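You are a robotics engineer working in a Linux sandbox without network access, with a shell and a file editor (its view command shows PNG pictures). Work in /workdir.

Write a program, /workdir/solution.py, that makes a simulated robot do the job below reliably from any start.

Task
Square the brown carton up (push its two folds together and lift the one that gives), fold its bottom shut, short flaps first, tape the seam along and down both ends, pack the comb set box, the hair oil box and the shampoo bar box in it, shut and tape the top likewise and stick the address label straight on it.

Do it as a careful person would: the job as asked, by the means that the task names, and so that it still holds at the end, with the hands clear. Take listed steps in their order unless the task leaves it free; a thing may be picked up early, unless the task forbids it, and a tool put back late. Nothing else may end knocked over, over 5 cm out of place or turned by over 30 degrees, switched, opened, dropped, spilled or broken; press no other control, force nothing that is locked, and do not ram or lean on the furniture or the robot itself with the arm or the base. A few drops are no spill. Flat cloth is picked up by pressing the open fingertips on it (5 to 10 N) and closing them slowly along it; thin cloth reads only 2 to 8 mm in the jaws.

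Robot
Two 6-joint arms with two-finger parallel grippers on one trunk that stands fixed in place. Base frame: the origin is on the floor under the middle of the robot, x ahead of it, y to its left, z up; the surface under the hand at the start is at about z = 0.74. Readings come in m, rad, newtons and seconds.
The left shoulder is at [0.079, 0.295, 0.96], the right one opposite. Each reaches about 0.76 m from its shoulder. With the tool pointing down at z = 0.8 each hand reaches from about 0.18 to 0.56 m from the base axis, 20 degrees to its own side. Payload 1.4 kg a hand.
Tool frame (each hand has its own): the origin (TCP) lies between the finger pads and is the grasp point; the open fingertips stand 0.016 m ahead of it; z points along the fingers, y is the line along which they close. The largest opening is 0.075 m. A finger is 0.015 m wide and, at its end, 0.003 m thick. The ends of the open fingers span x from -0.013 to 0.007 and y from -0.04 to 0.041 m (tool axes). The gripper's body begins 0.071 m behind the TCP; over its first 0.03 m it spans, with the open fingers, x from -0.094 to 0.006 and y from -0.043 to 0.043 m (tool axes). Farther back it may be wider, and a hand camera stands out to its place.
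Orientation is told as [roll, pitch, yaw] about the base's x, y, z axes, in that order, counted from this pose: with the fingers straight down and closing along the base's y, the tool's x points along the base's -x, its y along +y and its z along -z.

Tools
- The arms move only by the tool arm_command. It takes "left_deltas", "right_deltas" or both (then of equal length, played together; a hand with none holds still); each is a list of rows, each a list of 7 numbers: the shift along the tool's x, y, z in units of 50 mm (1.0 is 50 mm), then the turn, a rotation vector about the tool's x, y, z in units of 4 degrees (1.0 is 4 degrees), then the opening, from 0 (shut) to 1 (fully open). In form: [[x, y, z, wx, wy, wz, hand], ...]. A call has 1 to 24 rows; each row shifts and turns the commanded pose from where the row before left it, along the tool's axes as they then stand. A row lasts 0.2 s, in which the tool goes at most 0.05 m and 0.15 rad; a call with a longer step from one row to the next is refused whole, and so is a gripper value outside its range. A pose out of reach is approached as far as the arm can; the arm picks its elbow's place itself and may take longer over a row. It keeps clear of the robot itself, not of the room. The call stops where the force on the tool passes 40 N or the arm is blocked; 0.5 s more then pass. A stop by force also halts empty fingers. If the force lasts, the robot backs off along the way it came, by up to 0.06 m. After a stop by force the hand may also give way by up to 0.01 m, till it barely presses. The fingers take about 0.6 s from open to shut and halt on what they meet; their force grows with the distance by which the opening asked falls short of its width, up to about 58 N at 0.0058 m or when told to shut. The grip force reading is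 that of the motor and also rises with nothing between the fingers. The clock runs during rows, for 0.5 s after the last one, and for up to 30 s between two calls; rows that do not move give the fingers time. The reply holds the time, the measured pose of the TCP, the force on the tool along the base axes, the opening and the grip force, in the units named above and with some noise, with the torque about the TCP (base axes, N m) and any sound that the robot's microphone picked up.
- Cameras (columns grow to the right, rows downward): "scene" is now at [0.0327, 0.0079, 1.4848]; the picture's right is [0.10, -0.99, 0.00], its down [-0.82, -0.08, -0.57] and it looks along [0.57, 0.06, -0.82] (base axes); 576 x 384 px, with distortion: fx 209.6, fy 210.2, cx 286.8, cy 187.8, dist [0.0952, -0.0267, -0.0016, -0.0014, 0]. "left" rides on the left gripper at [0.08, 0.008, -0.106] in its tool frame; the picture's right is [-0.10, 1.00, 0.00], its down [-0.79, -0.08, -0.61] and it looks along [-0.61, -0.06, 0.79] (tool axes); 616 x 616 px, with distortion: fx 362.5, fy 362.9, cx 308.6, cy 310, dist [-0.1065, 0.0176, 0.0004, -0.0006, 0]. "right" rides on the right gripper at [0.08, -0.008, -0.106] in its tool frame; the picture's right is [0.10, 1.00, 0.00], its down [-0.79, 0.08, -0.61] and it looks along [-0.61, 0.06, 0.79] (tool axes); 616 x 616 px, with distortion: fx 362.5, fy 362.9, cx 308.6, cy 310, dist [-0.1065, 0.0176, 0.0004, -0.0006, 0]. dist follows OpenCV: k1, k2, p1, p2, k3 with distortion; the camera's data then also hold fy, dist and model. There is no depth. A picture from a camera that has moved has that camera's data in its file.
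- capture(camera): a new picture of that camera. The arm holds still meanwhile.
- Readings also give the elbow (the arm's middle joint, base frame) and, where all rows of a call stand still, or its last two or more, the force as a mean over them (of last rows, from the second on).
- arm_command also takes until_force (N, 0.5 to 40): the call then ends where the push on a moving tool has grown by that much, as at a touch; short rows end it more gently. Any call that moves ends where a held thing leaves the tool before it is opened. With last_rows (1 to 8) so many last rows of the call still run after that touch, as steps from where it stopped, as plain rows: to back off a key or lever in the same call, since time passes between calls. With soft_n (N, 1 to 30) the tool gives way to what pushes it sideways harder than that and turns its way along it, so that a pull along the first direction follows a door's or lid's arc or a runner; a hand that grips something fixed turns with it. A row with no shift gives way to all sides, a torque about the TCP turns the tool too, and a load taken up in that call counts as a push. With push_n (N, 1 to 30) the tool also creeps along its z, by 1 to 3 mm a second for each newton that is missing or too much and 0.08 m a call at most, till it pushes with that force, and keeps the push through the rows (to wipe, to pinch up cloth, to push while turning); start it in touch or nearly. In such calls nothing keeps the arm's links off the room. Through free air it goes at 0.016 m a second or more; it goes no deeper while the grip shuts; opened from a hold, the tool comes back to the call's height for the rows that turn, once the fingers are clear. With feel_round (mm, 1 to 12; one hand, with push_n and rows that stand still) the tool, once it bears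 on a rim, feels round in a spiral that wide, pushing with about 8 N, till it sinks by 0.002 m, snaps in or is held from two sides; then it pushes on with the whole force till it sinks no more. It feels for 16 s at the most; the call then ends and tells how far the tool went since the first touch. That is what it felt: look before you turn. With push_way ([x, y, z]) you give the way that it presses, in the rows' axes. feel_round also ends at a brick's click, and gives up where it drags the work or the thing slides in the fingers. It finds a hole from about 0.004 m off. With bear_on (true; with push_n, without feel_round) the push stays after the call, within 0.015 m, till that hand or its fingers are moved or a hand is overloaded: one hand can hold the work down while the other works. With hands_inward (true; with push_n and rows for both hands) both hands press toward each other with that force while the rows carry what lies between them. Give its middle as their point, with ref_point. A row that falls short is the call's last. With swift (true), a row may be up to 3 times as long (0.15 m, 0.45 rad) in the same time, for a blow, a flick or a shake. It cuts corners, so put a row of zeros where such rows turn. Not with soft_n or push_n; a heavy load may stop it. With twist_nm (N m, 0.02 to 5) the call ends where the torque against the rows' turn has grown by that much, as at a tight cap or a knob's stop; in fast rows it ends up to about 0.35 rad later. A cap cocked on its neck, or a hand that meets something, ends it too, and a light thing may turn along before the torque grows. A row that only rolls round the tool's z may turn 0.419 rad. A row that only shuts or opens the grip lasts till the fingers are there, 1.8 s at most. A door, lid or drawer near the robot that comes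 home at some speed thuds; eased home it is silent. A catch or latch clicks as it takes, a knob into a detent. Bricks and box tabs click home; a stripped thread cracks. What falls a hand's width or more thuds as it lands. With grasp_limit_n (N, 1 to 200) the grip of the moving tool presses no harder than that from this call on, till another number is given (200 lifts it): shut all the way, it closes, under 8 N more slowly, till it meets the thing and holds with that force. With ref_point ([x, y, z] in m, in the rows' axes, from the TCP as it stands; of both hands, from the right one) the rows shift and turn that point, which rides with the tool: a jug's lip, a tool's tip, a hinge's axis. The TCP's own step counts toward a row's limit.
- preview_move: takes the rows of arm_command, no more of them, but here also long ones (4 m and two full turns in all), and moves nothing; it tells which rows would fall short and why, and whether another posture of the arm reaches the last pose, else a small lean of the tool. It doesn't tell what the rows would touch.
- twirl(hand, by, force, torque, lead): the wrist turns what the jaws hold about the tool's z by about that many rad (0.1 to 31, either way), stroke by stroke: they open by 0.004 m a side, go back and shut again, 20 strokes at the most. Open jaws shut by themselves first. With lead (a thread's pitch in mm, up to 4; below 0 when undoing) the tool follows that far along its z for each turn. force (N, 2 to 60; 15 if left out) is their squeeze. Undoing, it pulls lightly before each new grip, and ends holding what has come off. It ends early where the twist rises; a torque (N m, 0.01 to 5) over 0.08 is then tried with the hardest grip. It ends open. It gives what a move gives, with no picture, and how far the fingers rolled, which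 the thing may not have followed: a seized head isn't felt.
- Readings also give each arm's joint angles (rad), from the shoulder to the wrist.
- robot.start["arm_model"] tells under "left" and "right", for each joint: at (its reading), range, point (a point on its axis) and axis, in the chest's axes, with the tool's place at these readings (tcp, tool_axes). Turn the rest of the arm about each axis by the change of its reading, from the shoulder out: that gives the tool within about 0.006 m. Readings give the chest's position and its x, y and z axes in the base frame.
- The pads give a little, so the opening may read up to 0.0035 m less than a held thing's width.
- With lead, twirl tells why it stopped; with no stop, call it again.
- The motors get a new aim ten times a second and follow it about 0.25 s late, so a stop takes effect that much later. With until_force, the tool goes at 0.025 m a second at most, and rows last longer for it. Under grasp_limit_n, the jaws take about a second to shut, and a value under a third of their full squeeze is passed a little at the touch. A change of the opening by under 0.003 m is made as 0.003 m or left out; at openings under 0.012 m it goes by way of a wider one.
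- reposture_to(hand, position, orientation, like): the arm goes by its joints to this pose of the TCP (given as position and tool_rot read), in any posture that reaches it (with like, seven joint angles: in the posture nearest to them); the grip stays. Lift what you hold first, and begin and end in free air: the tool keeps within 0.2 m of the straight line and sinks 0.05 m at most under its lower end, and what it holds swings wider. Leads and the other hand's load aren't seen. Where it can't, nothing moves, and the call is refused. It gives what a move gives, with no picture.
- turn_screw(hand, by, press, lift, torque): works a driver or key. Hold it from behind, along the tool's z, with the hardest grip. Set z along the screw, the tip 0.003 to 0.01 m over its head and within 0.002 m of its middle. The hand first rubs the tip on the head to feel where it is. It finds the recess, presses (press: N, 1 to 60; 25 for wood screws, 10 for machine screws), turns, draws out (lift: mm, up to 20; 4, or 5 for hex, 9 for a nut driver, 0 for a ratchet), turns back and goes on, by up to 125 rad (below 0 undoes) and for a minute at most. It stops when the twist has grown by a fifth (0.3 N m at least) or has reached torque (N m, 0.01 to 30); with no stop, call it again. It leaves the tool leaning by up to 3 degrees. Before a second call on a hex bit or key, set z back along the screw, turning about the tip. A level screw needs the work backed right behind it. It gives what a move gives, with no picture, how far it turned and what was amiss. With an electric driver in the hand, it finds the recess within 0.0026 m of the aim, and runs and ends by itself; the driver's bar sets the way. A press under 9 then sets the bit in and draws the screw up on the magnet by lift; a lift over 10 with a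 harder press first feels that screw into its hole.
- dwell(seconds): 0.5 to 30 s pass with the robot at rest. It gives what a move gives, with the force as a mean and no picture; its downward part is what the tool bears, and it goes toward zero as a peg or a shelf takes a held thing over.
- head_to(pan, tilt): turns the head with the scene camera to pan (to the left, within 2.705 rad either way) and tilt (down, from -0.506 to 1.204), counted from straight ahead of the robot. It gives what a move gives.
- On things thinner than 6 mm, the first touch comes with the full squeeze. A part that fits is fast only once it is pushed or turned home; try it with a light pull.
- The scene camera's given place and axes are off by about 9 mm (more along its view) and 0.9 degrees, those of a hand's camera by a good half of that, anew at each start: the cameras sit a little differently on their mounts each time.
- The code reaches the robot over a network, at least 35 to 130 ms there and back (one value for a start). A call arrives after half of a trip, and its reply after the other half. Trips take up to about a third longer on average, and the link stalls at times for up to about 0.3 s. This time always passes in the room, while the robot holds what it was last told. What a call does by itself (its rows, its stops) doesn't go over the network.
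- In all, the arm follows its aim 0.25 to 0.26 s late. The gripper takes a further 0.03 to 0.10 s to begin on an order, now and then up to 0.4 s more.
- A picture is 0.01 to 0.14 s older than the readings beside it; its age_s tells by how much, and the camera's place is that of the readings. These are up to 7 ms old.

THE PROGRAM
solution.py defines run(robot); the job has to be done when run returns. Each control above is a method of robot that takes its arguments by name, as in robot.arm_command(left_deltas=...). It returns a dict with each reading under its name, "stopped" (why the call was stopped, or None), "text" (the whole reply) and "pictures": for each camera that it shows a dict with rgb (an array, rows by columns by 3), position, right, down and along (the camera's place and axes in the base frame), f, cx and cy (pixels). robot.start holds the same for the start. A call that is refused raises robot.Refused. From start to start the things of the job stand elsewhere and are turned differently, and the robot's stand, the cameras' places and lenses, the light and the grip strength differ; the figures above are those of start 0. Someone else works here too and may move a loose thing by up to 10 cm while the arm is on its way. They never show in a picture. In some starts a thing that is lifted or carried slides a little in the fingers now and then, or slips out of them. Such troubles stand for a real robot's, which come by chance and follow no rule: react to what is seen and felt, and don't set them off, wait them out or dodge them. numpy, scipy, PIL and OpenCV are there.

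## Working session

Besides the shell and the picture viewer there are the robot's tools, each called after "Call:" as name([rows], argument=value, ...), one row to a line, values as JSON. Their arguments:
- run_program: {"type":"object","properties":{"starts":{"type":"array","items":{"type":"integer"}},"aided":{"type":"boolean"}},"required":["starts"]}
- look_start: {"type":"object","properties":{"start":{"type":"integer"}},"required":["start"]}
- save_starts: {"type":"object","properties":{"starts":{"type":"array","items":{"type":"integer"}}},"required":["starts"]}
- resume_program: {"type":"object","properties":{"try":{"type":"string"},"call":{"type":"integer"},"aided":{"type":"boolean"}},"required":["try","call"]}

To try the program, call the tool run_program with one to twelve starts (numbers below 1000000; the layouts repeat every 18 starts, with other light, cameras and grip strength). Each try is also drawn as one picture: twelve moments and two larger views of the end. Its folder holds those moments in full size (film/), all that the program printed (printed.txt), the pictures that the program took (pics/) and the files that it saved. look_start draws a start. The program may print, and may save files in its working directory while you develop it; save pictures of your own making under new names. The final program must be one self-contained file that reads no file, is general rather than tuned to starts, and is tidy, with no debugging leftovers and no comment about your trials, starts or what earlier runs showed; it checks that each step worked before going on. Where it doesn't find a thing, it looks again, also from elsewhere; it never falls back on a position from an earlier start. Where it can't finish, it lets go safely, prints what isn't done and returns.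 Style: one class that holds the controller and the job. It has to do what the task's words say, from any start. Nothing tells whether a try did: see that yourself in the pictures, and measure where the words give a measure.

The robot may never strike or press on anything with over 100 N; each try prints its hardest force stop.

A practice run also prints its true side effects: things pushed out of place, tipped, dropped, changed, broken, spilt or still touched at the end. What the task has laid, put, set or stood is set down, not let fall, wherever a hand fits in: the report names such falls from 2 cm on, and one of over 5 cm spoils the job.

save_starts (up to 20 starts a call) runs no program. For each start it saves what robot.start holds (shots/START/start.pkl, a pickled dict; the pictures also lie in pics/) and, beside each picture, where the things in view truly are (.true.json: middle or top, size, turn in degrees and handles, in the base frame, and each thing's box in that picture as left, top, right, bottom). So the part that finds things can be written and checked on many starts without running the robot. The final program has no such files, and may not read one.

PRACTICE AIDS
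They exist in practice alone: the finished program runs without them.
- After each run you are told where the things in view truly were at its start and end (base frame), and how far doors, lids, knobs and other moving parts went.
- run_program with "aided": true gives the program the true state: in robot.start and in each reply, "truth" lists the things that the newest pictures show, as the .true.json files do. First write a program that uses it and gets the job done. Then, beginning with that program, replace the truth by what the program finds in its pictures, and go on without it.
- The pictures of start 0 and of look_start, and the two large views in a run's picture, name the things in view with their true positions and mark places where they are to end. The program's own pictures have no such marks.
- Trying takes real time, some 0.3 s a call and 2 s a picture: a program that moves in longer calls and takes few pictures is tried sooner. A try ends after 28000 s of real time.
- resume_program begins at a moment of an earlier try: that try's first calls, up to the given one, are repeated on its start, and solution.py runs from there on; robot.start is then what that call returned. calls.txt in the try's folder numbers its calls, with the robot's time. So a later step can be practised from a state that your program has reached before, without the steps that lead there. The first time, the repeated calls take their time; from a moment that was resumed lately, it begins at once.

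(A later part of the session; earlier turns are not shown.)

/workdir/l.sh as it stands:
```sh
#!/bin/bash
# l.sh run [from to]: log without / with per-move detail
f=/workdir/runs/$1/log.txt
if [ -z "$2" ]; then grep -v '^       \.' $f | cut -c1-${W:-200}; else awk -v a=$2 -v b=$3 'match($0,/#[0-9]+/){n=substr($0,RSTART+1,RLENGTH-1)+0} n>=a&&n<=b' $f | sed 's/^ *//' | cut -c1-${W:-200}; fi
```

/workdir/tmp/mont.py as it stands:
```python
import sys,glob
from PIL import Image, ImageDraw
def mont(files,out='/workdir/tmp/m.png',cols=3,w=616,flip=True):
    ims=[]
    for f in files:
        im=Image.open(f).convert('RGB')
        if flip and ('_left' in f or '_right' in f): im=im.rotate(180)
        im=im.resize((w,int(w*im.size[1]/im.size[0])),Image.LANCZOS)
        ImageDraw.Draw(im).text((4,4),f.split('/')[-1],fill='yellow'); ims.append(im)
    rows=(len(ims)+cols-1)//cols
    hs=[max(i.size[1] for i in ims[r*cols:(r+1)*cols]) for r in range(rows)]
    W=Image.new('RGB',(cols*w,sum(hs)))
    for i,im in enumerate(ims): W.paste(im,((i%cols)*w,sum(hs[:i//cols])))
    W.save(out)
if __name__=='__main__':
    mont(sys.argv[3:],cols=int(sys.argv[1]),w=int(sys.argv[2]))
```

```bash
cd /workdir && cat src/25_things.py
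```

```text
    # ------------------------------------------------------------------ things

    # A thing's state is its position, its roll, pitch and yaw; the carton's goes on with the angle of its corners
    # and those of its four upper flaps. The carton's frame lies on the table, under the middle of what it rests on.

    @staticmethod
    def frame_of(state):
        return pose(state[:3], rot(Z, state[5]) @ rot(Y, state[4]) @ rot(X, state[3]))

    def place(self, name):
        return self.frame_of(self.things[name])

    def put(self, name, frame):
        """Note a thing's new place."""
        angles = Rotation.from_matrix(frame[:3, :3]).as_euler("xyz", degrees=True)
        self.things[name] = np.r_[frame[:3, 3], angles, self.things[name][6:]]

    def bend(self, **angles):
        """Note new angles of the carton's corners and flaps."""
        self.things["carton"] = self.things["carton"].copy()
        for name, angle in angles.items():
            self.things["carton"][ANGLES[name]] = angle

    def angle(self, name):
        return self.things["carton"][ANGLES[name]]

    def rim(self, frame=None):
        """The frame in the middle of the standing carton's upper rim."""
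        frame = self.place("carton") if frame is None else frame
        return frame @ pose((HEIGHT + (0.0025 if self.stance == "upright" else FLAP + 0.001)) * Z)

    def carton_parts(self, corner, flaps):
        across = WIDTH * (rot(Z, corner) @ -Y)
        corners = [sx * across / 2 + sy * LENGTH / 2 * Y for sx, sy in ((-1, -1), (-1, 1), (1, 1), (1, -1), (-1, -1))]
        middle = {"lying": pose((0, across[1] / 2, BOARD + across[0] / 2), rot(Y, -90)),
                  "upside down": pose((HEIGHT / 2 + 0.0015 + FLAP) * Z), "upright": pose((HEIGHT / 2 + 0.003) * Z)}[self.stance]
        parts = []
        for i, (a, b) in enumerate(zip(corners, corners[1:])):
            span, along = np.linalg.norm(b - a), unit(b - a)
            inward = np.cross(along, Z)
            wall = middle @ pose((a + b - inward * BOARD) / 2, np.column_stack([inward, along, Z]))
            hinge = HEIGHT / 2 + (0.0015, -0.0025)[i % 2]
            parts.append((wall, (0.003, span + BOARD, 2 * hinge)))
            parts.append((wall @ pose(hinge * Z, rot(Y, flaps[i])) @ pose(FLAP / 2 * Z), (0.003, span - BOARD, FLAP)))
            if self.stance != "upright":
                parts.append((wall @ pose(-(hinge + FLAP / 2) * Z), (0.003, span - BOARD, FLAP)))
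        return parts

    def parts(self, name, state=None, whole=False):
        """The boxes of a thing that have its colour; with `whole`, the others too."""
        state = self.things[name] if state is None else state
        if name == "carton":
            parts = self.carton_parts(state[6], state[7:])
        elif name == "gun":
            parts = [(pose(ROLL, rot(Z, a)), (.104, .0207, .052)) for a in np.arange(8) * 22.5]
            parts += [(pose(HANDLE), (.128, .018, .031))] + [(pose((.12, -.04, .027)), (.07, .05, .054))] * whole
        elif name == "label":
            parts = [(pose(), LABEL)]
        else:
            parts = [(pose(), BOXES[name])]
        frame = self.frame_of(state)
        return [(frame @ local, size) for local, size in parts]

    def obstacles(self, *left_out):
        """The boxes of everything known that no hand holds, by name."""
        return {n: [self.fixtures[n]] if n in self.fixtures else self.parts(n, whole=True)
                for n in [*self.fixtures, *self.things] if n not in (*left_out, *self.held.values())}

    def surroundings(self, *left_out):
        return solids(sum(self.obstacles(*left_out).values(), []))

    # ------------------------------------------------------------------ seeing

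    @staticmethod
    def chroma(rgb):
        light = np.log(np.maximum(rgb.astype(np.float32), 0) + 4)
        return light[..., ::2] - light[..., 1:2]

    def balance(self, views):
        """Find each camera's cast, from where greys, the table and the carton lie among its colours."""
        casts = np.stack(np.meshgrid(np.arange(-12, 25), np.arange(-36, -3), indexing="ij"), -1).reshape(-1, 2)
        for camera in CAMERAS:
            rgb = np.vstack([cv2.blur(v["rgb"], (3, 3))[::3, ::3].reshape(-1, 3) for v in views if v["camera"] == camera])
            counts = np.histogram2d(*self.chroma(rgb[rgb[:, 1] > 45]).T, 200, [(-1.005, 0.995)] * 2)[0]
            density = np.log(cv2.GaussianBlur(counts, (0, 0), 1.5) + 1)
            spots = [casts + 100 + np.round(np.array(COLOURS[c][0]) * 100).astype(int) for c in ("grey", "table", "brown")]
            self.table_colour[camera] = casts[np.argmax(sum(density[tuple(s.T)] for s in spots))] / 100

    def share(self, view, rgb, colours):
        """How much nearer (0 to 1) pixel values are to these colours than to any other."""
        if colours == ("white",):
            if "white" not in view:
                sample = view["rgb"][::4, ::4]
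                table = sample[self.share(view, sample, ("table",)) > 0.7, 1]
                view["white"] = 1.12 * np.percentile(table, 70) if len(table) > 50 else 130
            return np.minimum(self.share(view, rgb, ("grey",)), np.clip(0.5 + 1.5 * (rgb[..., 1] / view["white"] - 1), 0, 1))
        chroma = self.chroma(rgb) - self.table_colour[view["camera"]].astype(np.float32)
        nearest = [np.inf, np.inf]
        for colour, samples in COLOURS.items():
            for u, v in samples:
                distance = np.hypot(chroma[..., 0] - u, chroma[..., 1] - v)
                nearest[colour in colours] = np.minimum(nearest[colour in colours], distance)
        return nearest[0] / (nearest[0] + nearest[1])

    def clear_of_robot(self, view):
        """Mask of the pixels that the robot does not hide."""
        if "clear" not in view:
            rim = np.vstack([np.linspace(a, b, 20) for a, b in itertools.combinations(CORNERS[1::2], 2)])
            groups = [rim * TRUNK[1] + TRUNK[0]]
            for h, (q, width) in view["arms"].items():
                centres, radii = self.balls(h, self.true_pose(h, q), width, loaded=False)
                shells = centres[:, None] + (radii[:, None, None] + 0.002) * np.vstack([CORNERS * 1.3, np.eye(3), -np.eye(3)])
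                members = [range(8), range(8, 16), range(16, 20), [18, 20, 21], [19, 22, 23, 24, 25],
                           range(25, 31), range(30, 34)]
                if view["camera"] == h:
                    del members[3]
                groups += [shells[list(m)].reshape(-1, 3) for m in members]
            view["clear"] = view["valid"].copy()
            for points in groups:
                ahead = points[apply(inverse(view["frame"]), points)[:, 2] > 0.02]
                if len(ahead) > 2:
                    cv2.fillConvexPoly(view["clear"], cv2.convexHull(self.project(view, ahead).astype(np.int32)), 0)
        return view["clear"]

    def sample(self, view, pixels):
        """Values at a grid of pixels, and which of them show something besides the robot."""
        pixels = np.clip(pixels, -9, 2000).astype(np.float32)
        rgb = cv2.remap(view["rgb"].astype(np.float32), pixels, None, cv2.INTER_LINEAR)
        return rgb, cv2.remap(self.clear_of_robot(view), pixels, None, cv2.INTER_NEAREST) > 0

    @staticmethod
    def grid(xs, ys, height):
        return np.stack(np.meshgrid(np.arange(*xs, CELL), np.arange(*ys, CELL), height, indexing="ij"), -1)[:, :, 0]

    def top_view(self, views, colours, height):
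        """A map of one height: from +1 where all views show these colours to -1 where none does."""
        grid = self.grid(*MAP, height)
        hits, seen = np.zeros((2,) + grid.shape[:2], np.float32)
        for view in views:
            rgb, clear = self.sample(view, self.project(view, grid))
            hits[clear] += self.share(view, rgb[clear], colours) > 0.5
            seen += clear
        return (2 * hits - seen) / (seen + 0.2)

    def best_match(self, evidence, template, turns):
        """Score, x, y and yaw at which a square template fits a map best."""
        best, middle = (-np.inf,), (len(template) - 1) / 2
        for yaw in turns:
            turn = cv2.getRotationMatrix2D((middle, middle), float(yaw), 1)
            score = cv2.filter2D(evidence, -1, cv2.warpAffine(template.astype(np.float32), turn, template.shape),
                                 borderType=cv2.BORDER_CONSTANT)
            i, j = np.unravel_index(score.argmax(), score.shape)
            best = max(best, (score[i, j] / np.abs(template).sum(), MAP[0][0] + i * CELL, MAP[1][0] + j * CELL, yaw))
        return best

    def search(self, name, views, turns):
        """Move a thing's state to where its footprint best covers its colour, at any of these yaws."""
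        state = self.things[name] * np.r_[0, 0, 1, 1, 1, 0, np.ones(len(self.things[name]) - 6)]
        frames, sizes = solids(self.parts(name, state))
        top = np.max(frames[:, 2, 3] + np.sum(np.abs(frames[:, 2, :3]) * sizes, 1) / 2)
        reach = (np.max(np.linalg.norm(frames[:, :2, 3], axis=1) + np.linalg.norm(sizes, axis=1) / 2) // CELL + 5) * CELL
        cells = self.grid((-reach, reach + CELL / 2), (-reach, reach + CELL / 2), 2.0)
        lines = unit((0.002, 0.002, -1)) * np.ones((cells[..., 0].size, 1))
        inside = binary_fill_holes(np.isfinite(first_hit(cells.reshape(-1, 3), lines, frames, sizes + 0.002)).reshape(cells.shape[:2]))
        template = 1.7 * inside - 0.7 * binary_dilation(inside, iterations=4)
        evidence = self.top_view(views, self.colours[name], top - 0.002)
        taken = distances(self.grid(*MAP, top).reshape(-1, 3), *self.surroundings(name, "table")).min(1, initial=1) < 0.004
        evidence[taken.reshape(evidence.shape)] = -0.3
        state[[0, 1, 5]] = self.best_match(evidence, template, turns)[1:]
        self.things[name] = state

    def outline(self, view, name, radius, colours):
        """Seek a thing's outline within so many pixels of where it is expected.

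        Returns how many points of it are in sight and, for those found, their part, place, normal and pixel.
        """
        frames, sizes = solids(self.parts(name))
        part, local, along = edge_points(sizes, 0.014 if name == "carton" else 0.008)
        origin, axes = view["frame"][:3, 3], view["frame"][:3, :3]
        points = placed(frames[part], local)
        pixels = self.project(view, points)
        tangent = self.project(view, placed(frames[part], local + 0.004 * along)) - pixels
        normals = tangent[:, ::-1] * (1, -1) / (np.linalg.norm(tangent, axis=1, keepdims=True) + 1e-9)
        covered = [np.isfinite(first_hit(origin, self.sight_lines(view, pixels + s * normals) @ axes.T, frames, sizes)) for s in (-0.3, 0.3)]
        normals[covered[1]] *= -1
        keep = np.flatnonzero((covered[0] != covered[1]) & (np.linalg.norm(tangent, axis=1) > 0.4)
                              & np.all((pixels > 0) & (pixels < view["rgb"].shape[1::-1]), axis=1))
        hidden = first_hit(origin, self.sight_lines(view, pixels[keep]) @ axes.T, *self.surroundings(name))
        keep = keep[hidden > np.linalg.norm(points[keep] - origin, axis=1) - 0.012]
        if len(keep) == 0:
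            return 0, keep, local[keep], normals[keep], pixels[keep]
        offsets = np.arange(-radius - 4, radius + 4.1, 0.5)
        rgb, clear = self.sample(view, pixels[keep, None] + offsets[:, None] * normals[keep, None])
        total = np.cumsum(np.clip(2 * self.share(view, cv2.blur(rgb, (2, 1)), colours) - 0.5, 0, 1), axis=1)
        drop = (2 * total[:, 8:-8] - total[:, :-16] - total[:, 16:]) / 8
        best = np.argmax(drop - 0.25 * (offsets[8:-8] / radius) ** 2, axis=1)
        rows = np.arange(len(keep))
        slope = np.sum((rgb[:, 2:] - rgb[:, :-2]) ** 2, axis=2)
        near = best[:, None] + 7 + np.arange(-3, 4)
        weights = slope[rows[:, None], near] ** 2 + 1e-9
        offset = np.sum(offsets[near + 1] * weights, axis=1) / weights.sum(1)
        in_sight = clear[:, 2 * radius:2 * radius + 17].all(1)
        found = clear[rows[:, None], best[:, None] + np.arange(17)].all(1) & (drop[rows, best] > 0.4)
        keep = keep[found]
        return in_sight.sum(), part[keep], local[keep], normals[keep], pixels[keep] + offset[found, None] * normals[keep]

    def fit(self, spreads, views, radii=(12, 8, 4, 3), cameras=False):
        """Fit things to their outlines; `spreads` tells for each how far each number of its state may be off.

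        With `cameras`, the robot's errors are fitted too. Returns for each thing the part of its outline that was
        found where it now belongs, and how many points that are.
        """
        prior = {n: self.things[n] for n in spreads}
        free = {n: np.flatnonzero(spreads[n]) for n in spreads}
        cuts = np.cumsum([len(f) for f in free.values()])
        x = np.r_[np.zeros(cuts[-1]), np.concatenate([self.errors[c] for c in CAMERAS]) / ERROR_SPREAD if cameras else []]

        def states(x):
            changed = {n: prior[n].copy() for n in spreads}
            for n, change in zip(spreads, np.split(x, cuts)):
                changed[n][free[n]] += change * np.array(spreads[n])[free[n]]
            return changed

        def misses(x):
            frames = {n: solids(self.parts(n, state))[0] for n, state in states(x).items()}
            errors = self.split_errors(x[cuts[-1]:]) if cameras else None
            eyes = [self.camera_frame(v, errors) if cameras else v["frame"] for v in views]
            return np.concatenate([np.sum((self.project(views[i], placed(frames[n][part], local), eyes[i]) - pixels) * normals, 1)
                                   for i, n, _, part, local, normals, pixels in sights])

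        def residuals(x):
            return np.r_[misses(x) * trust / 2, x[:cuts[-1]], self.error_prior(x[cuts[-1]:]) if cameras else []]

        for radius in radii:
            sights = [(i, n, *self.outline(v, n, radius, self.colours[n])) for i, v in enumerate(views) for n in spreads]
            for scale in (radius / 2, radius / 5):
                trust = 1 / np.sqrt(1 + (misses(x) / scale) ** 2) ** 1.5
                x = x + newton_step(residuals, x)
            self.things.update(states(x))
            if cameras:
                self.adopt_errors(x[cuts[-1]:], views)
        agree = np.abs(misses(x)) < 2
        owner = np.repeat([s[1] for s in sights], [len(s[3]) for s in sights])
        return {n: (agree[owner == n].sum() / (1 + sum(s[2] for s in sights if s[1] == n)), agree[owner == n].sum()) for n in spreads}
```

```bash
cd /workdir && ./l.sh 069_start0 83 98 | grep -v travel; echo; ./l.sh 069_start0 149 160; echo; ./l.sh 069_start0 192 203; echo ======; ./l.sh 069_start10 | cut -c1-150 | grep -v glance
```

```text
glance #86 p42 carton q [0.88] [ 0.5   -0.041] -5.3 [2. 0. 0. 0. 0.] TRUE W=2  off [-3. -2.] -0.3 tilt 0
.#87 lift_fold+13 l miss [-3.  4. -2.] F [-0.  0.  1.] w 0 r miss [-2.  0. -1.] F [ 0.  0. -0.] w 75
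.#92 lift_fold+15 l miss [-6. -1. -1.] F [  5.  -2. -11.] w 0
.#93 lift_fold+16 r miss [ -1. -13.   1.] F [ 3.  4. -6.] w 75
.#94 lift_fold+17 r miss [ 0.  1. -1.] F [ 1.  0. -1.] w 75
.#96 lift_fold+22 r miss [ 0. -1.  1.] F [-1. -1.  2.] w 75
.#97 lift_fold+23 l miss [-2.  2. -2.] F [-1.  1.  1.] w 0

glance #149 p60 carton q [0.88] [ 0.498 -0.045] -5.4 [1. 0. 0. 0. 0.] TRUE W=2  off [-3. -3.] -0.4 tilt 0
.#150 lift_fold+13 l miss [-4.  3. -0.] F [ 2. -1. -1.] w 0 r miss [-3.  1.  0.] F [ 1.  0. -1.] w 75
.#154 lift_fold+15 l miss [-4. -1. -0.] F [  3.  -1. -10.] w 0
.#155 lift_fold+16 r miss [ -1. -13.   1.] F [ 4.  4. -6.] w 75
.#156 lift_fold+17 r miss [-2.  0. -1.] F [ 1.  1. -1.] w 75
.#158 lift_fold+22 r miss [-0. -1.  1.] F [-1. -1.  2.] w 75
.#159 lift_fold+23 l miss [-1.  2. -2.] F [-1.  1.  1.] w 0

glance #192 p72 carton q [0.89] [ 0.498 -0.043] -6.5 [2. 0. 0. 0. 0.] TRUE W=2  off [-3. -2.] 0.5 tilt 0
.#193 lift_fold+13 l miss [-2.  4. -3.] F [-0.  0.  0.] w 0 r miss [-3. -0.  1.] F [ 1.  1. -1.] w 75
.#198 lift_fold+15 l miss [-3. -2.  2.] F [  5.  -2. -12.] w 0
.#199 lift_fold+16 r miss [ -1. -13.   1.] F [ 4.  4. -6.] w 75
.#200 lift_fold+17 r miss [ 1. -7. -1.] F [ 1.  2. -2.] w 75
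.#202 lift_fold+22 r miss [ 1. -0.  1.] F [-1. -1.  3.] w 75
.#203 lift_fold+23 l miss [-2.  3. -2.] F [-2.  1.  2.] w 0
======
{'carton': 0.96, 'gun': 0.8, 'label': 0.91, 'comb set box': 0.79, 'hair oil box': 0.77, 'shampoo bar box': 0.94} [ 0.54  0.6  -0.21  0.  ] ['feeder', 
=== MARK 0 at call 61 t=55 cpu=38
 DO #61 slide_flat 2.09 x=0.408 y=0.00547 yaw=-9.24 along=0.0302 tilt=10 lean=21.1 left-shampoo bar box=1.3@slide_flat+16 right-gun=0.6@slide_flat+18
  SEE #81 p39 carton q [0.97] [0.371 0.001] -7.3 [2. 0. 0. 0. 0.] TRUE W=2  off [-3.  1.] -0.3 tilt 0
 DO #81 slide_flat 1.09 x=0.406 y=0.00307 yaw=-10.2 along=0.0243 tilt=10 lean=25.3 left-shampoo bar box=0.7@slide_flat+16 right-gun=0.3@slide_flat+16
  SEE #101 p45 carton q [0.97] [0.371 0.005] -6.7 [2. 0. 0. 0. 0.] TRUE W=2  off [-3.  1.] -0.7 tilt 0
 DO #101 lift_fold(0.009,) 7.70 along=0.0341 tilt=16.8 lean=24.5 pitch=60 swing=50 left-body=6.9@lift_fold+13 right-gun=0.7@lift_fold+16
   #102 STOP lift_fold+10 None ["left hand out of reach, approached as far as the arm can: row 17 (row 17: the arm would meet the robot's body; short 
Trouble in trying to open the flat carton: the arms were stopped (out of reach).
  SEE #112 p48 carton q [0.97] [0.37  0.006] -6.6 [2. 0. 0. 0. 0.] TRUE W=2  off [-4.  2.] -0.6 tilt 0
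 DO #112 slide_flat 1.94 x=0.416 y=0.00369 yaw=-3.12 along=0.0543 tilt=10 lean=21.7 right-gun=1.6@slide_flat+19 left-feeder=0.3@slide_flat+19
  SEE #132 p54 carton q [0.98] [0.379 0.005] -5.9 [2. 0. 0. 0. 0.] TRUE W=2  off [-4.  1.] 0.1 tilt 0
 DO #132 slide_flat 1.04 x=0.408 y=0.00547 yaw=-9.26 along=0.0374 tilt=10 lean=25.3 right-gun=0.9@slide_flat+14
  SEE #152 p60 carton q [0.97] [0.389 0.003] -6.1 [2. 0. 0. 0. 0.] TRUE W=2  off [-3.  1.] -0.1 tilt 0
 DO #152 lift_fold(0.007,) 2.97 along=-0.0416 tilt=23.1 lean=11.9 pitch=60 swing=50 left-body=2.8@lift_fold+13
   #153 STOP lift_fold+10 None ["left hand out of reach, approached as far as the arm can: row 22 (row 22: the arm would meet the robot's body; short 
Trouble in trying to open the flat carton: the arms were stopped (out of reach).
  SEE #163 p63 carton q [0.98] [0.388 0.003] -6.1 [2. 0. 0. 0. 0.] TRUE W=2  off [-4.  1.] -0.1 tilt 0
 DO #163 slide_flat 1.06 x=0.408 y=0.00315 yaw=-7.52 along=0.0115 tilt=10 lean=24 left-shampoo bar box=0.6@slide_flat+16 right-gun=0.4@slide_flat+16
  SEE #183 p69 carton q [0.96] [ 0.403 -0.003] -8.5 [2. 0. 0. 0. 0.] TRUE W=2  off [-3.  1.] -0.5 tilt 0
 DO #183 slide_flat 0.23 x=0.41 y=0.00547 yaw=-6.8 along=0.0106 tilt=10 lean=30.3 
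  SEE #203 p75 carton q [0.97] [ 0.406 -0.003] -8.1 [2. 0. 0. 0. 0.] TRUE W=2  off [-3.  1.] -0.1 tilt 0
 DO #203 lift_fold(0.01,) 0.44 along=-0.0505 tilt=21.7 lean=11.7 pitch=60 swing=50 left-body=0.4@lift_fold+23
   #211 STOP lift_fold+13 None ["left hand out of reach, approached as far as the arm can: row 2 (row 2: the arm would meet the robot's body; short by
Trouble in trying to open the flat carton: the arms were stopped (out of reach).
  SEE #221 p81 carton q [0.96] [ 0.405 -0.002] -8.2 [2. 0. 0. 0. 0.] TRUE W=2  off [-4.  2.] -0.2 tilt 0
 DO #221 slide_flat 0.26 x=0.409 y=-0.00225 yaw=-8.5 along=0.006 tilt=10 lean=26.9 right-gun=0.2@slide_flat+16
  SEE #241 p87 carton q [0.98] [ 0.408 -0.006] -8.6 [2. 0. 0. 0. 0.] TRUE W=2  off [-3.  0.] -0.6 tilt 0
 DO #241 lift_fold(0.006,) 0.36 along=-0.0499 tilt=21.4 lean=12.5 pitch=60 swing=50 left-body=0.3@lift_fold+13
   #242 STOP lift_fold+10 None ["left hand out of reach, approached as far as the arm can: row 24 (row 24: the arm would meet the robot's body; short 
Trouble in trying to open the flat carton: the arms were stopped (out of reach).
   #247 STOP withdraw+4 None ['right hand out of reach, approached as far as the arm can: row 1 (row 1: joint 4 at its end (1 is at the shoulder); sho
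  SEE #247 p87 carton q [] [ 0.408 -0.006] -8.6 [2. 0. 0. 0. 0.] TRUE W=2  off [-3.  0.] -0.6 tilt 0
FAILED the arms were stopped (out of reach)
```

```bash
cd /workdir && ./l.sh 069_start10 68 76 | grep -v travel; echo; ./l.sh 069_start10 88 96 | grep -v travel; echo; grep -h "body; short" runs/069_start10/log.txt | cut -c1-330; echo; ./l.sh 069_start0 275 284; echo; ./l.sh 069_start3 | grep -A3 "DO.*fold_short" | head -3; grep "fold_short" runs/069_start3/log.txt | sed 's/^ *//' ; grep "fold_short" runs/069_start14/log.txt | sed 's/^ *//'
```

```text
.#68 slide_flat+14 l miss [-2.  1. -2.] F [ 1. -1. -3.] w 75 r miss [-1.  2. -1.] F [ 1.  1. -4.] w 75
.#73 slide_flat+16 l miss [  1. -11.   6.] F [ 0. -4. -3.] w 75 r miss [-2. -4.  1.] F [  4.   7. -10.] w 75
.#74 slide_flat+18 l miss [-23. -15.   4.] F [ 3. -3. -4.] w 75 r miss [-42.  -6.  -2.] F [  9.   8. -16.] w 75
.#75 slide_flat+19 l miss [-1. -2. -1.] F [-1.  1.  3.] w 75 r miss [-0.  1. -1.] F [-3. -1.  6.] w 75

.#88 slide_flat+14 l miss [-2.  0. -1.] F [ 1. -1. -3.] w 75 r miss [-3.  2. -1.] F [ 1.  0. -3.] w 75
.#93 slide_flat+16 l miss [ 1. -1.  4.] F [ 1. -6. -4.] w 75 r miss [3. 7. 3.] F [ 2.  4. -4.] w 75
.#94 slide_flat+18 l miss [-37.   1.   2.] F [  7.  -7. -10.] w 75 r miss [-16.   3.   1.] F [  8.   6. -14.] w 75
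.#95 slide_flat+19 l miss [-1.  0.  2.] F [-0.  1.  1.] w 75 r miss [-1. -0. -0.] F [-2. -1.  4.] w 75

   #102 STOP lift_fold+10 None ["left hand out of reach, approached as far as the arm can: row 17 (row 17: the arm would meet the robot's body; short by 0.017 m and 0.052 rad)"] {'left': 0.042, 'right': 0.004}
   #153 STOP lift_fold+10 None ["left hand out of reach, approached as far as the arm can: row 22 (row 22: the arm would meet the robot's body; short by 0.018 m and 0.0 rad)"] {'left': 0.053, 'right': 0.003}
   #211 STOP lift_fold+13 None ["left hand out of reach, approached as far as the arm can: row 2 (row 2: the arm would meet the robot's body; short by 0.012 m and 0.0 rad)"] {'left': 0.02, 'right': 0.004}
   #242 STOP lift_fold+10 None ["left hand out of reach, approached as far as the arm can: row 24 (row 24: the arm would meet the robot's body; short by 0.007 m and 0.0 rad)"] {'left': 0.006, 'right': 0.004}

.#275 fold_short_flaps+16 l miss [2. 2. 1.] F [ 2. -2. -3.] w 0 r miss [ 1. -6.  1.] F [ 1.  2. -3.] w 0
.#280 fold_short_flaps+18 l miss [-9. 24. -5.] F [ 0.  0. -3.] w 0 r miss [ -5. -24.  -8.] F [ 1.  0. -2.] w 0
.#282 fold_short_flaps+22 l miss [-2. -0. -1.] F [-0.  0.  0.] w 0 r miss [ 0. -0.  1.] F [-0. -0.  1.] w 0

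 DO #125 fold_short_flaps 0.04 
    glance #131 p54 carton q [0.73] [ 0.415 -0.076] 14.3 [88. -0.  0.  1. 26.] TRUE W=88 bb=2 ft=2 off [ 3. -4.] 0.3 tilt 90
  SEE #157 p63 carton q [0.4, 0.28, 0.26, 0.25, 0.24, 0.13] [ 0.415 -0.076] 14.3 [88. -0. 96.  1. 96.] TRUE W=86 bb=1 bt=5 fb=-1 lb=54 lt=1 rb=17 rt=-1 off [ 17. -97.] -0.7 tilt 90
DO #125 fold_short_flaps 0.04 
.#126 fold_short_flaps+14 l miss [-0. -0. -1.] F [ 0. -0. -0.] w 0
.#127 fold_short_flaps+14 r miss [-5.  1.  1.] F [ 0.  1. -1.] w 0
.#132 fold_short_flaps+16 l miss [ 0.  2. -4.] F [ 0. -0. -1.] w 0 r miss [-2. -1.  0.] F [ 0.  1. -1.] w 0
.#137 fold_short_flaps+18 l miss [-14.  29. -11.] F [-0.  0. -0.] w 0 r miss [ -4. -21.  -7.] F [ 1. -0. -2.] w 0
.#139 fold_short_flaps+22 l miss [ 1.  3. -2.] F [-1.  0.  1.] w 0 r miss [-2. -1.  0.] F [-0.  0.  0.] w 0
DO #145 fold_short_flaps 0.04 
.#146 fold_short_flaps+14 l miss [-1. -0. -2.] F [ 0. -0. -0.] w 0
.#147 fold_short_flaps+14 r miss [2. 0. 0.] F [ 0.  1. -0.] w 0
.#152 fold_short_flaps+16 l miss [-0.  0. -1.] F [ 1. -1. -2.] w 0 r miss [ 0. -1. -0.] F [ 1.  1. -1.] w 0
.#157 fold_short_flaps+18 l miss [-5.  6. -2.] F [-0.  3. -2.] w 0 r miss [-4. -3.  1.] F [ 2. -3. -6.] w 0
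.#159 fold_short_flaps+22 l miss [-1.  2. -2.] F [-1.  0.  1.] w 0 r miss [-0.  1.  1.] F [-1. -1.  2.] w 0
```

```bash
cd /workdir && cat v.sh && ls runs/069_start0/film && RUN=runs/069_start0 ./v.sh 3 420 94 95 96 2>&1 | tail -2
```

```text
#!/bin/bash
# v.sh cols width items...  ; item = pic number (14), fN = film moment, 'hands' = all hand pics, 'scenes'; RUN=dir to choose the run
d=${RUN:-$(ls -d /workdir/runs/* | tail -1)}; c=$1; w=$2; shift 2; rm -f /workdir/tmp/m.png; fs=()
for i in "$@"; do
 case $i in
  f*) fs+=($d/film/$(printf %02d ${i#f})_*.png);;
  hands) fs+=($(ls $d/pics/*_left.png $d/pics/*_right.png 2>/dev/null| grep -v /000_));;
  scenes) fs+=($(ls $d/pics/*_scene.png | grep -v /000_));;
  *) fs+=($(ls $d/pics/$(printf %03d $i)_*.png));;
 esac
done
python3 /workdir/tmp/mont.py $c $w "${fs[@]}"
00_0s.png
01_28s.png
02_91s.png
03_139s.png
04_217s.png
05_280s.png
06_366s.png
07_465s.png
08_532s.png
09_550s.png
10_612s.png
11_672s.png
ls: cannot access 'runs/069_start0/pics/094_*.png': No such file or directory
```

```bash
cd /workdir && ls runs/069_start0/pics | grep -v json | tr '\n' ' ' | cut -c1-900; cat tmp/mont.py
```

```text
000_left.png 000_right.png 000_scene.png 003_left.png 004_right.png 005_scene.png 008_left.png 009_right.png 013_left.png 014_right.png 015_scene.png 018_left.png 019_right.png 023_left.png 024_right.png 027_left.png 028_right.png 029_scene.png 032_left.png 033_right.png 037_left.png 038_right.png 042_left.png 043_right.png 047_left.png 048_right.png 049_scene.png 052_left.png 053_right.png 057_left.png 058_right.png 061_left.png 062_right.png 066_left.png 067_right.png 068_scene.png 073_left.png 074_right.png 075_scene.png 088_left.png 089_right.png 090_scene.png 095_left.png 096_right.png 097_scene.png 115_left.png 116_right.png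 117_scene.png 122_left.png 123_right.png 124_scene.png 137_left.png 138_right.png 139_scene.png 144_left.png 145_right.png 146_scene.png 159_left.png 160_right.png 161_scene.png 165_left.png 166_right.png 167_scene.png 183_left.png 184_right.png 186_scene.png 1
import sys,glob
from PIL import Image, ImageDraw
def mont(files,out='/workdir/tmp/m.png',cols=3,w=616,flip=True):
    ims=[]
    for f in files:
        im=Image.open(f).convert('RGB')
        if flip and ('_left' in f or '_right' in f): im=im.rotate(180)
        im=im.resize((w,int(w*im.size[1]/im.size[0])),Image.LANCZOS)
        ImageDraw.Draw(im).text((4,4),f.split('/')[-1],fill='yellow'); ims.append(im)
    rows=(len(ims)+cols-1)//cols
    hs=[max(i.size[1] for i in ims[r*cols:(r+1)*cols]) for r in range(rows)]
    W=Image.new('RGB',(cols*w,sum(hs)))
    for i,im in enumerate(ims): W.paste(im,((i%cols)*w,sum(hs[:i//cols])))
    W.save(out)
if __name__=='__main__':
    mont(sys.argv[3:],cols=int(sys.argv[1]),w=int(sys.argv[2]))
```

```bash
cd /workdir && python3 - <<'E'
s=open('v.sh').read()
s=s.replace("  hands)","  p*) fs+=($(ls $d/pics/*.png | grep -v /000_ | sort -t/ -k1,1V | sort -V | sed -n \"${i#p}p\"));;\n  hands)")
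open('v.sh','w').write(s)
E
RUN=runs/069_start0 ./v.sh 3 420 p94 p95 p96 p97 p98 p99
```

```text
(no output)
```

View /workdir/tmp/m.png

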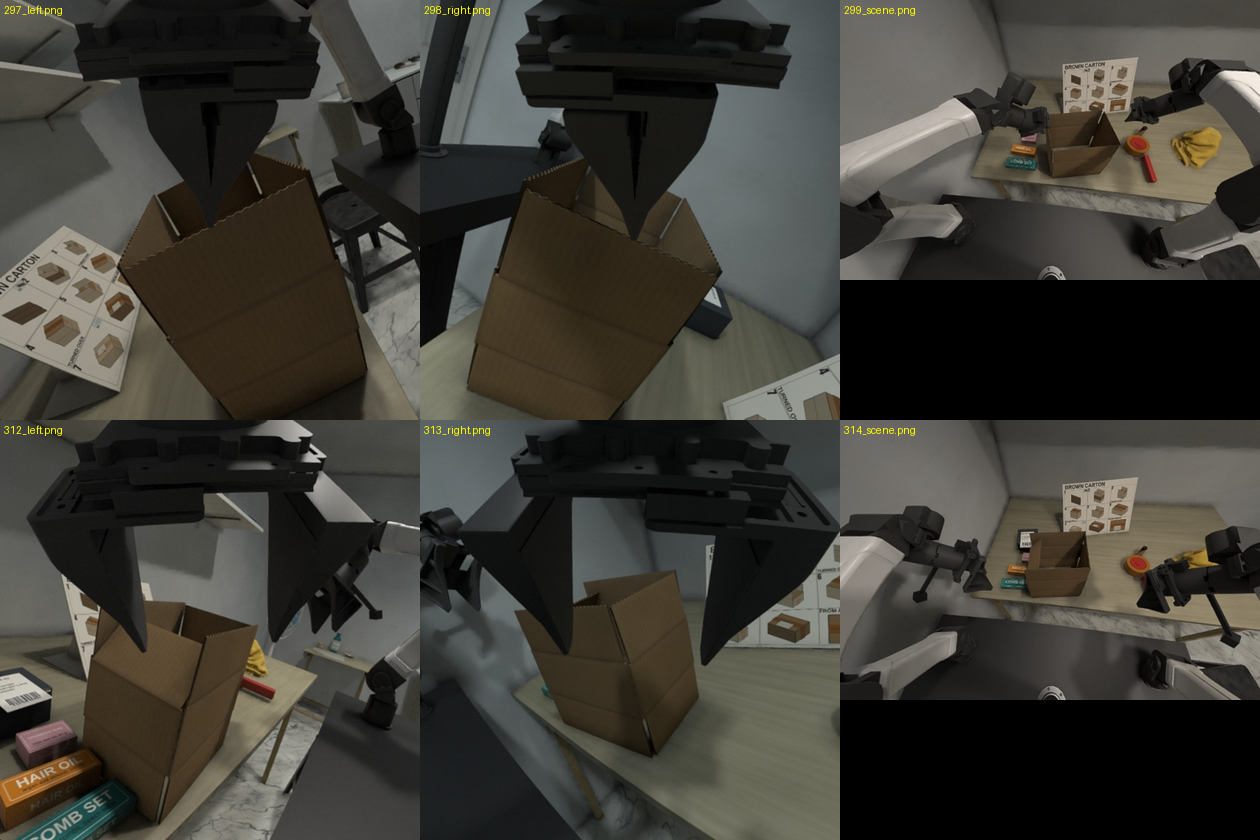

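```bash
cd /workdir && ./l.sh 069_start14 160 230 | grep -v "withdraw" | cut -c1-170; grep -n "def long_flap" -A28 steps.py | cut -c1-200
```

```text
SEE #165 p63 carton q [0.9] [ 0.411 -0.064] 11.6 [88.  1. 97. -3. 97.] TRUE W=88 bb=-1 bt=2 fb=-2 lb=100 rb=98 off [ 1. -1.] 0.6 tilt 90
DO #165 fold_long_flap('near',) 0.00 tilt=76 
.#166 fold_long_flap+9 l miss [-2.  1. -4.] F [ 1. -4. -0.] w 50
.#170 fold_long_flap+11 l miss [-1. -0. -2.] F [ 1. -2. -1.] w 50
.#172 fold_long_flap+13 l miss [ 1. -1.  0.] F [ 0. -0.  0.] w 15
.#175 fold_long_flap+15 l miss [-0. -2.  5.] F [ 1.  1. -3.] w 3
.#177 fold_long_flap+18 l miss [-1. -0.  2.] F [-0. -1. -2.] w 3
.#179 fold_long_flap+20 l miss [ 1. -0. -2.] F [-1.  2.  1.] w 30
SEE #185 p66 carton q [0.89] [ 0.416 -0.062] 11.8 [87. 44. 98. -2. 98.] TRUE W=88 bb=-1 bt=2 fb=45 lb=100 rb=98 off [ 1. -1.] 0.8 tilt 90
DO #185 fold_long_flap('far',) 0.02 tilt=60.6 
.#186 fold_long_flap+9 l miss [-1. -2.  1.] F [0. 0. 1.] w 50
.#189 fold_long_flap+11 l miss [-2. -2. -2.] F [-0.  0. -1.] w 50
.#194 fold_long_flap+13 l miss [ 0.  1. -3.] F [-0.  1.  1.] w 15
.#197 fold_long_flap+15 l miss [ -5. -13.  56.] F [ 0.  3. -7.] w 4
.#199 fold_long_flap+18 l miss [13.  0. 29.] F [-5.  2. -1.] w 3
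.#201 fold_long_flap+20 l miss [-1. -0.  1.] F [-4.  4.  3.] w 30
SEE #219 p75 carton q [0.35, 0.2, 0.33, 0.3, 0.29, 0.33] [ 0.416 -0.062] 11.8 [87. 44. 98. 45. 98.] TRUE W=90 bb=28 bt=1 fb=44 ft=-42 lb=100 lt=1 rb=98 off [-26. -24.] -2
FAILED the carton is not to be found
29:def long_flap(c,S,H,s,S2=None,tilt=76):
30-    h='left'
31-    def pinch(a,back=0.):
32-        return S@pose((-s*.0865,0,H),rot(Y,s*a))@pose((0,.106,.064),rot(X,-tilt)@down(-90,0))@pose((0,0,-back))
33-    solid(c,S,H+.0855);c.travel(h,pinch(0,.05),.05);no_carton(c);c.settle(h)
34-    c.move(left=pinch(0),speed=.6);c.settle(h)
35-    c.move(left=.015);grip(c,h,0.,30)
36-    if S2 is not None:
37-        S1=S;path=[]
38-        for t in(.25,.5,.75,1): S=blend(S1,S2,t);path.append(pinch(0))
39-        c.move(left=path,speed=.5);rep(c,'turned',[h])
40-    c.move(left=-3.5*Z);rep(c,'pinched',[h])
41-    c.move(left=[pinch(a) for a in(15,30,45)],speed=.6);rep(c,'45',[h])
42-    c.move(left=[pinch(a) for a in(60,80)],speed=.6);c.call('dwell',seconds=5);rep(c,'80',[h])
43-    c.move(left=[pinch(60),(pinch(46),0*Z)]);grip(c,h,.03)
44-    c.move(left=pinch(46,.06));rep(c,'free',[])
45-COM=np.array([.03,-.005,.027])
46-def take_gun(c,G,g):
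47-    h='right';T=G@g
48-    c.travel(h,shifted(T,(0,0,.06)),.055);c.obstacles.pop('gun',None);c.move(right=shifted(T,(0,0,.045)));c.settle(h)
49-    c.move(right=T,speed=.5);c.settle(h);c.move(right=.03);grip(c,h,0.,200)
50-    c.load[h]=(4.2,apply(inverse(g),COM));c.working_point[h]=apply(inverse(g),ROLLER)
51-    c.move(right=shifted(T,(0,0,.025)),speed=.4);carry_gun(c,g)
52-def lay_gun(c,G,g):
53-    h='right';T=G@g;c.travel(h,shifted(T,(0,0,.06)));c.carried[h]=np.zeros((0,4))
54-    c.move(right=shifted(T,(0,0,.025)),speed=.7);c.settle(h,tolerance=.003);c.move(right=shifted(T,(0,0,.002)),speed=.3)
55-    c.load[h]=(0.,TIP);c.working_point[h]=TIP;c.move(right=T,speed=.3);grip(c,h,.05);c.move(right=shifted(T,(0,0,.09)))
56-def gun_truth(c):
57-    c.cap('scene');t=c.truth.get('red tape gun')
```

```bash
cd /workdir && cat tmp/sv.py | cut -c1-220 && sed -n 1,45p src/20_calib.py && cat src/15_travel.py && cat tmp/dry.py | cut -c1-200
```

```text
import sys;sys.path.insert(0,'/workdir/tmp')
from vis import *
import glob,time,os
def survey(run,cal=True):
    d=f'/workdir/runs/{run}';V0,T,mount,chest=pickle.load(open(d+'/survey.pkl','rb'));n=int(run.split('start')[1])
    class R_: start=pickle.load(open(f'/workdir/shots/{n%18}/start.pkl','rb'))
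    c=CartonPacker(R_);c.mount=mount;c.chest=chest;V=[]
    fs=[f for f in sorted(glob.glob(d+'/pics/*.png')) if '/000_' not in f]
    for v,f in zip(V0,fs):
        w=c.as_view(v['camera'],load(f));w['arms']=v['arms'];V.append(w)
    c.balance(V)
    if cal:
        f=d+'/err2.pkl'
        if not os.path.exists(f) or cal==2: P=c.calibrate(V);pickle.dump((c.errors,P),open(f,'wb'))
        e,c.points=pickle.load(open(f,'rb'));c.adopt_errors(np.concatenate([e[k] for k in CAMERAS])/ERROR_SPREAD,V)
    return c,V,T
def overlay(c,v,names=None,k=1,radius=4):
    im=cv2.resize(v['rgb'],None,fx=k,fy=k,interpolation=cv2.INTER_CUBIC);im=np.clip(im*1.4,0,255).astype(np.uint8)
    m=cv2.resize(c.clear_of_robot(v),None,fx=k,fy=k,interpolation=cv2.INTER_NEAREST)==0;im[m]=im[m]*.7+(0,0,50)
    for n in names or [n for n in c.things if n in LOOKS]:
        cnt,part,local,nor,pix=c.outline(v,n,radius,c.colours[n]);F,S=solids(c.parts(n))
        p,l,_=edge_points(S,.005);P=placed(F[p],l);o=v['frame'][:3,3];r=np.linalg.norm(P-o,axis=1)
        P=P[first_hit(o,(P-o)/r[:,None],F,S)>r-.002]
        for u in c.project(v,P): 
            if abs(u).max()<2000: cv2.circle(im,tuple(((u+.5)*k-.5).round().astype(int)),0,(0,255,0),-1)
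        for u in pix: cv2.circle(im,tuple(((u+.5)*k-.5).round().astype(int)),1,(255,0,255),-1)
    return im if v['camera']=='scene' else im[::-1,::-1].copy()
if __name__=='__main__':
    for r in sys.argv[1:]:
        t=time.time();c,V,T=survey(r,2);print(r,time.time()-t,len(c.points),c.table_colour)
        for h in c.errors: print('    ',(c.errors[h]*1e3).round(1))
def zoom(c,v,n,size=400,radius=3):
    F,S=solids(c.parts(n));p,l,_=edge_points(S,.01);u=c.project(v,placed(F[p],l));m=(u.min(0)+u.max(0))/2;w=(u.max(0)-u.min(0)).max()*1.15;k=size/w
    im=overlay(c,v,[n],k,radius)
    if v['camera']!='scene': im=im[::-1,::-1]
    return cv2.getRectSubPix(np.ascontiguousarray(im),(size,size),tuple(map(float,m*k)))
def best_views(c,V,n,k): return sorted(V,key=lambda v:-c.outline(v,n,3,c.colours[n])[0]/np.linalg.norm(v['frame'][:3,3]-c.things[n][:3]))[:k]
def fitted(r):
    c,V,T=survey(r);e,c.things=pickle.load(open(f'/workdir/runs/{r}/fit.pkl','rb'));c.adopt_errors(np.concatenate([e[k] for k in CAMERAS])/ERROR_SPREAD,V);return c,V,T
def plan(c,V=None,k=1.5):
    g=c.grid(*MAP,TABLE);im=np.zeros(g.shape,np.float32);w=np.zeros(g.shape[:2])+1e-3
    for v in V or []:
        rgb,cl=c.sample(v,c.project(v,g));im[cl]+=rgb[cl];w+=cl
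    im=cv2.resize(np.clip(im/w[...,None]*1.4,0,255).astype(np.uint8),None,fx=k,fy=k)
    F,S=c.surroundings();p,l,_=edge_points(S,.006);P=placed(F[p],l)
    for x,y,z in P: cv2.circle(im,(int((y-MAP[1][0])/CELL*k),int((x-MAP[0][0])/CELL*k)),0,(0,255,0),-1)
    return im[::-1,::-1]

    # ------------------------------------------------------------------ cameras

    @staticmethod
    def given_frame(picture):
        u, _, v = np.linalg.svd(np.column_stack([picture["right"], picture["down"], picture["along"]]))
        return pose(picture["position"], u @ v)

    def looks(self, *cameras):
        """Views from these cameras, once the arms have come to rest."""
        self.call("dwell", seconds=0.6)
        return [self.as_view(c, self.call("capture", camera=c)["pictures"][c]) for c in cameras]

    def as_view(self, camera, picture):
        """A picture without its distortion, with the camera's place and the arms' postures."""
        lens = np.array([[picture["f"], 0, picture["cx"]], [0, picture.get("fy", picture["f"]), picture["cy"]], [0, 0, 1]])
        rgb = np.asarray(picture["rgb"], np.uint8)
        maps = cv2.initUndistortRectifyMap(lens, np.array(picture.get("dist", np.zeros(5)), float), None, lens,
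                                           rgb.shape[1::-1], cv2.CV_32FC1)
        view = {"camera": camera, "lens": lens, "given": self.given_frame(picture),
                "rgb": cv2.remap(rgb, *maps, cv2.INTER_CUBIC),
                "valid": cv2.remap(np.ones(rgb.shape[:2], np.uint8), *maps, cv2.INTER_NEAREST),
                "arms": {h: (self.joints_for(h, self.reading(h))[0], self.width(h)) for h in HANDS}}
        if camera in HANDS:
            view["q"] = self.joints_for(camera, view["given"] @ inverse(self.mount[camera]))[0]
        view["frame"] = self.camera_frame(view, self.errors)
        return view

    def camera_frame(self, view, errors):
        camera, error = view["camera"], errors[view["camera"]]
        base = self.true_pose(camera, view["q"], error) @ self.mount[camera] if camera in HANDS else view["given"]
        return base @ pose(error[-6:-3], cv2.Rodrigues(error[-3:])[0])

    @staticmethod
    def project(view, points, frame=None):
        """Pixels of points; those behind the camera come out far beside the picture."""
        local = apply(inverse(view["frame"] if frame is None else frame), points)
        return local[..., :2] / np.maximum(local[..., 2:], 1e-3) * np.diag(view["lens"])[:2] + view["lens"][:2, 2]

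    @staticmethod
    def sight_lines(view, pixels):
        """Unit directions of pixels, in the camera's axes."""
        lines = np.column_stack([(pixels - view["lens"][:2, 2]) / np.diag(view["lens"])[:2], np.ones(len(pixels))])
        return lines / np.linalg.norm(lines, axis=1, keepdims=True)


    # ------------------------------------------------------------------ ways through free air

    def by_joints(self, hand, start, end):
        """Tool poses on the way that turns every joint evenly, from one set of angles to another."""
        count = int(np.abs(start - end).max() / 0.095) + 1
        return (self.true_pose(hand, start + (end - start) * t) for t in np.arange(1, count + 1) / count)

    def way(self, hand, goal, opening):
        """Joint angles that lead to a goal clear of everything known, or None. A tree of ways grows from each end."""
        other, boxes, ends = HANDS[hand == "left"], self.surroundings(), (self.aim[hand], goal)
        other = self.balls(other, self.aim[other], self.opening[other])

        def gaps(frame):
            centres, radii = self.balls(hand, frame, opening)
            return np.r_[self.gap_between((centres, radii), other) - 0.012, self.body_gap(hand, centres, radii) - 0.012,
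                         np.min(distances(centres, *boxes) - radii[:, None], axis=0)]

        def clear(frame):
            needed = [gap + 0.1 * max(0.02, np.linalg.norm(frame[:3, 3] - end[:3, 3])) - 0.005 for gap, end in zip(tight, ends)]
            return np.all(gaps(frame) > np.minimum(np.minimum(*needed), 0.022))

        def free(start, end):
            return all(map(clear, self.by_joints(hand, start, end)))

        tight, chance = [gaps(end) for end in ends], np.random.default_rng(0)
        trees = [[[self.motor_angles(hand, end)]] for end in ends]
        for i in range(2500):
            branch = trees[i % 2][chance.integers(len(trees[i % 2]))]
            if i:
                stride = chance.choice((0.04, 0.1, 0.25))
                frame = self.true_pose(hand, branch[-1] + chance.normal(size=6) * stride * chance.integers(2))
                frame = shifted(frame, (chance.normal(size=3) + 0.7 * Z) * stride / 4)
                q = self.motor_angles(hand, frame)
                if self.reach(hand, [frame]) < 0.04 or not free(branch[-1], q):
                    continue
                branch = branch + [q]
                trees[i % 2].append(branch)
            facing = min(trees[1 - i % 2], key=lambda b: np.linalg.norm(b[-1] - branch[-1]))
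            if free(branch[-1], facing[-1]):
                stops = (branch + facing[::-1])[::-1 if i % 2 else 1]
                for k in range(len(stops) - 2, 0, -1):
                    if free(stops[k - 1], stops[k + 1]):
                        del stops[k]
                return stops
        return None

    def travel(self, hand, goal, opening=None):
        """Go to a pose through free air, with a short halt at each bend of the way."""
        opening = self.opening[hand] if opening is None else opening
        if self.rehearsing:
            return self.judge({hand: [(opening, 0 * Z, goal)]})
        narrow = min(opening, self.opening[hand])
        stops = self.way(hand, goal, narrow)
        self.check(stops, f"the {hand} arm finds no free way")
        legs = [list(self.by_joints(hand, start, end)) for start, end in zip(stops, stops[1:])]
        path = [frame for leg in legs for frame in leg + leg[-1:]][:-2]
        self.move(**{hand: [(frame, narrow, 0 * Z) for frame in path] + [(goal, opening, 0 * Z)]}, speed=1.25)
# offline run of the whole job on the model: python3 tmp/dry.py layouts [stages]
import sys,json,glob,pickle,time,os;sys.path.insert(0,'/workdir')
from lib import *
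np.set_printoptions(precision=3,suppress=True,linewidth=220,legacy='1.25')
def nm(f): return getattr(f,'__name__',None) or f.func.__name__+str(tuple(round(a,3) if isinstance(a,float) else a for a in f.args))
def top(c): return ' '.join(f"{'-'.join(k) if isinstance(k,tuple) else k}={v:.1f}@{c.where.get(k)}" for k,v in sorted(c.strains.items(),key=lambda t:-t[1]) if v>.15)
class Dry(CartonPacker):
    quiet=.5
    def call(s,*a,**k): return s.state
    def play(s,rows):
        for h in rows: s.opening[h],s.push[h],s.aim[h]=rows[h][-1]
    where={}
    def strain(s,w,m,c):
        if s.tolerated==np.inf and max(0,1-m/c)**2>s.strains.get(w,0):
            f=sys._getframe(1)
            while f.f_code.co_name in('judge','move','travel','both','sweep'): f=f.f_back
            s.where[w]=f'{f.f_code.co_name}+{f.f_lineno-f.f_code.co_firstlineno}'
        super().strain(w,m,c)
    def way(s,h,goal,op):
        t=time.time();r=super().way(h,goal,op)
        if r is None or time.time()-t>3:
            f=sys._getframe(2);P=[s.aim[h]]+list(s.by_joints(h,s.motor_angles(h,s.aim[h]),s.motor_angles(h,goal)));B=[s.balls(h,p,op) for p in P];o=HANDS[h=='left'];o=s.balls(o,s.aim[o],s.opening[o])
            G={'arms':[s.gap_between(b,o)-.012 for b in B],'body':[s.body_gap(h,*b)-.012 for b in B],**{n:[(distances(b[0],*solids(x))-b[1][:,None]).min() for b in B] for n,x in s.obstacles().items()}
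            print('   NO WAY' if r is None else '   slow way',h,f'{f.f_code.co_name}+{f.f_lineno-f.f_code.co_firstlineno}',{k:np.array([g[0],min(g),g[-1]]) for k,g in G.items() if min(g)<.025},round(s
        return r
    def settle(s,*a,**k): pass
    def check(s,c,m):
        if 'fingers' not in m: super().check(c,m)
    def observe(s,n): s.withdraw(s.centre(n))
    def glance(s,n): pass
    def back_off(s): raise Failed('gave up')
    def do(s,step,**k):
        t=time.time();st,v=s.plan(step,**k)
        if st<s.quiet and 'slide' in nm(step): print('   slide',np.array([v['x'],v['y'],v['yaw']]))
        if st>=s.quiet: print(f"   {nm(step)} {st:.2f}",{a:round(b,3 if abs(b)<1 else 0) for a,b in v.items()},top(s),f'{time.time()-t:.0f}s')
        step(**v)
    def station(s,step,start,**k):
        t=time.time();r=super().station(step,start,**k)
        if r[0]>=s.quiet: print(f'     station {nm(step)} {r[0]:.2f}',np.array(r[1]),top(s),f'{time.time()-t:.0f}s')
        return r
def layout(n):
    class R: start=pickle.load(open(f'/workdir/shots/{n}/start.pkl','rb'))
    c=Dry(R);f=sorted(glob.glob(f'/workdir/tmp/lay_{n}.pkl'))
    if f:
        d=pickle.load(open(f[0],'rb'));c.__dict__.update({k:d[k] for k in('things','fixtures','errors','table_corner')})
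    else:
        T={t['name']:t for f in glob.glob(f'/workdir/shots/{n}/pics/*.true.json') for t in json.load(open(f))['things']}
        b=T['brown carton'];c.things['carton']=np.r_[b['centre'][:2],TABLE,0,0,b['yaw']+90,2,0,0,0,0];C=c.place('carton')
        g=T.get('red tape gun',dict(centre=apply(C,(0,-.37,0)),yaw=b['yaw']+90));c.things['gun']=np.r_[g['centre'][:2],TABLE,0,0,g['yaw']]
        for k in[*BOXES,'label']: t=T[k if k!='label' else 'address label'];c.things[k]=np.r_[t['centre'],0,0,t['yaw']+90]
        c.note_feeder();c.table_corner=pose((0,0,0))@C@pose((-.19,.48,0))
        c.fixtures['table']=c.table_corner @ pose((1, -1, -0.1)), (2.02, 2, 0.2);c.fixtures['wall']=c.table_corner @ pose((0, 0.1, 0)), (4, 0.2, 2)
        c.fixtures['leaflet']=C@pose((.29,-.19,0),rot(Y,18))@pose((.04,0,.1425)),(.09,.44,.285)
    for h in HANDS: c.aim[h]=c.true_pose(h,np.radians(REST))
    return c
if __name__=='__main__':
    for n in map(int,sys.argv[1].split(',')):
        c=layout(n);print('LAYOUT',n,c.things['carton'][[0,1,5]],'gun',c.things['gun'][[0,1,5]]);t=time.time()
        if len(sys.argv)>3: c.quiet=float(sys.argv[3])
        try:
            for st in c.stages()[:int(sys.argv[2]) if len(sys.argv)>2 else None]: st()
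        except Failed as e: print('   FAILED in',nm(st),e)
        print(f'   {time.time()-t:.0f}s')
```

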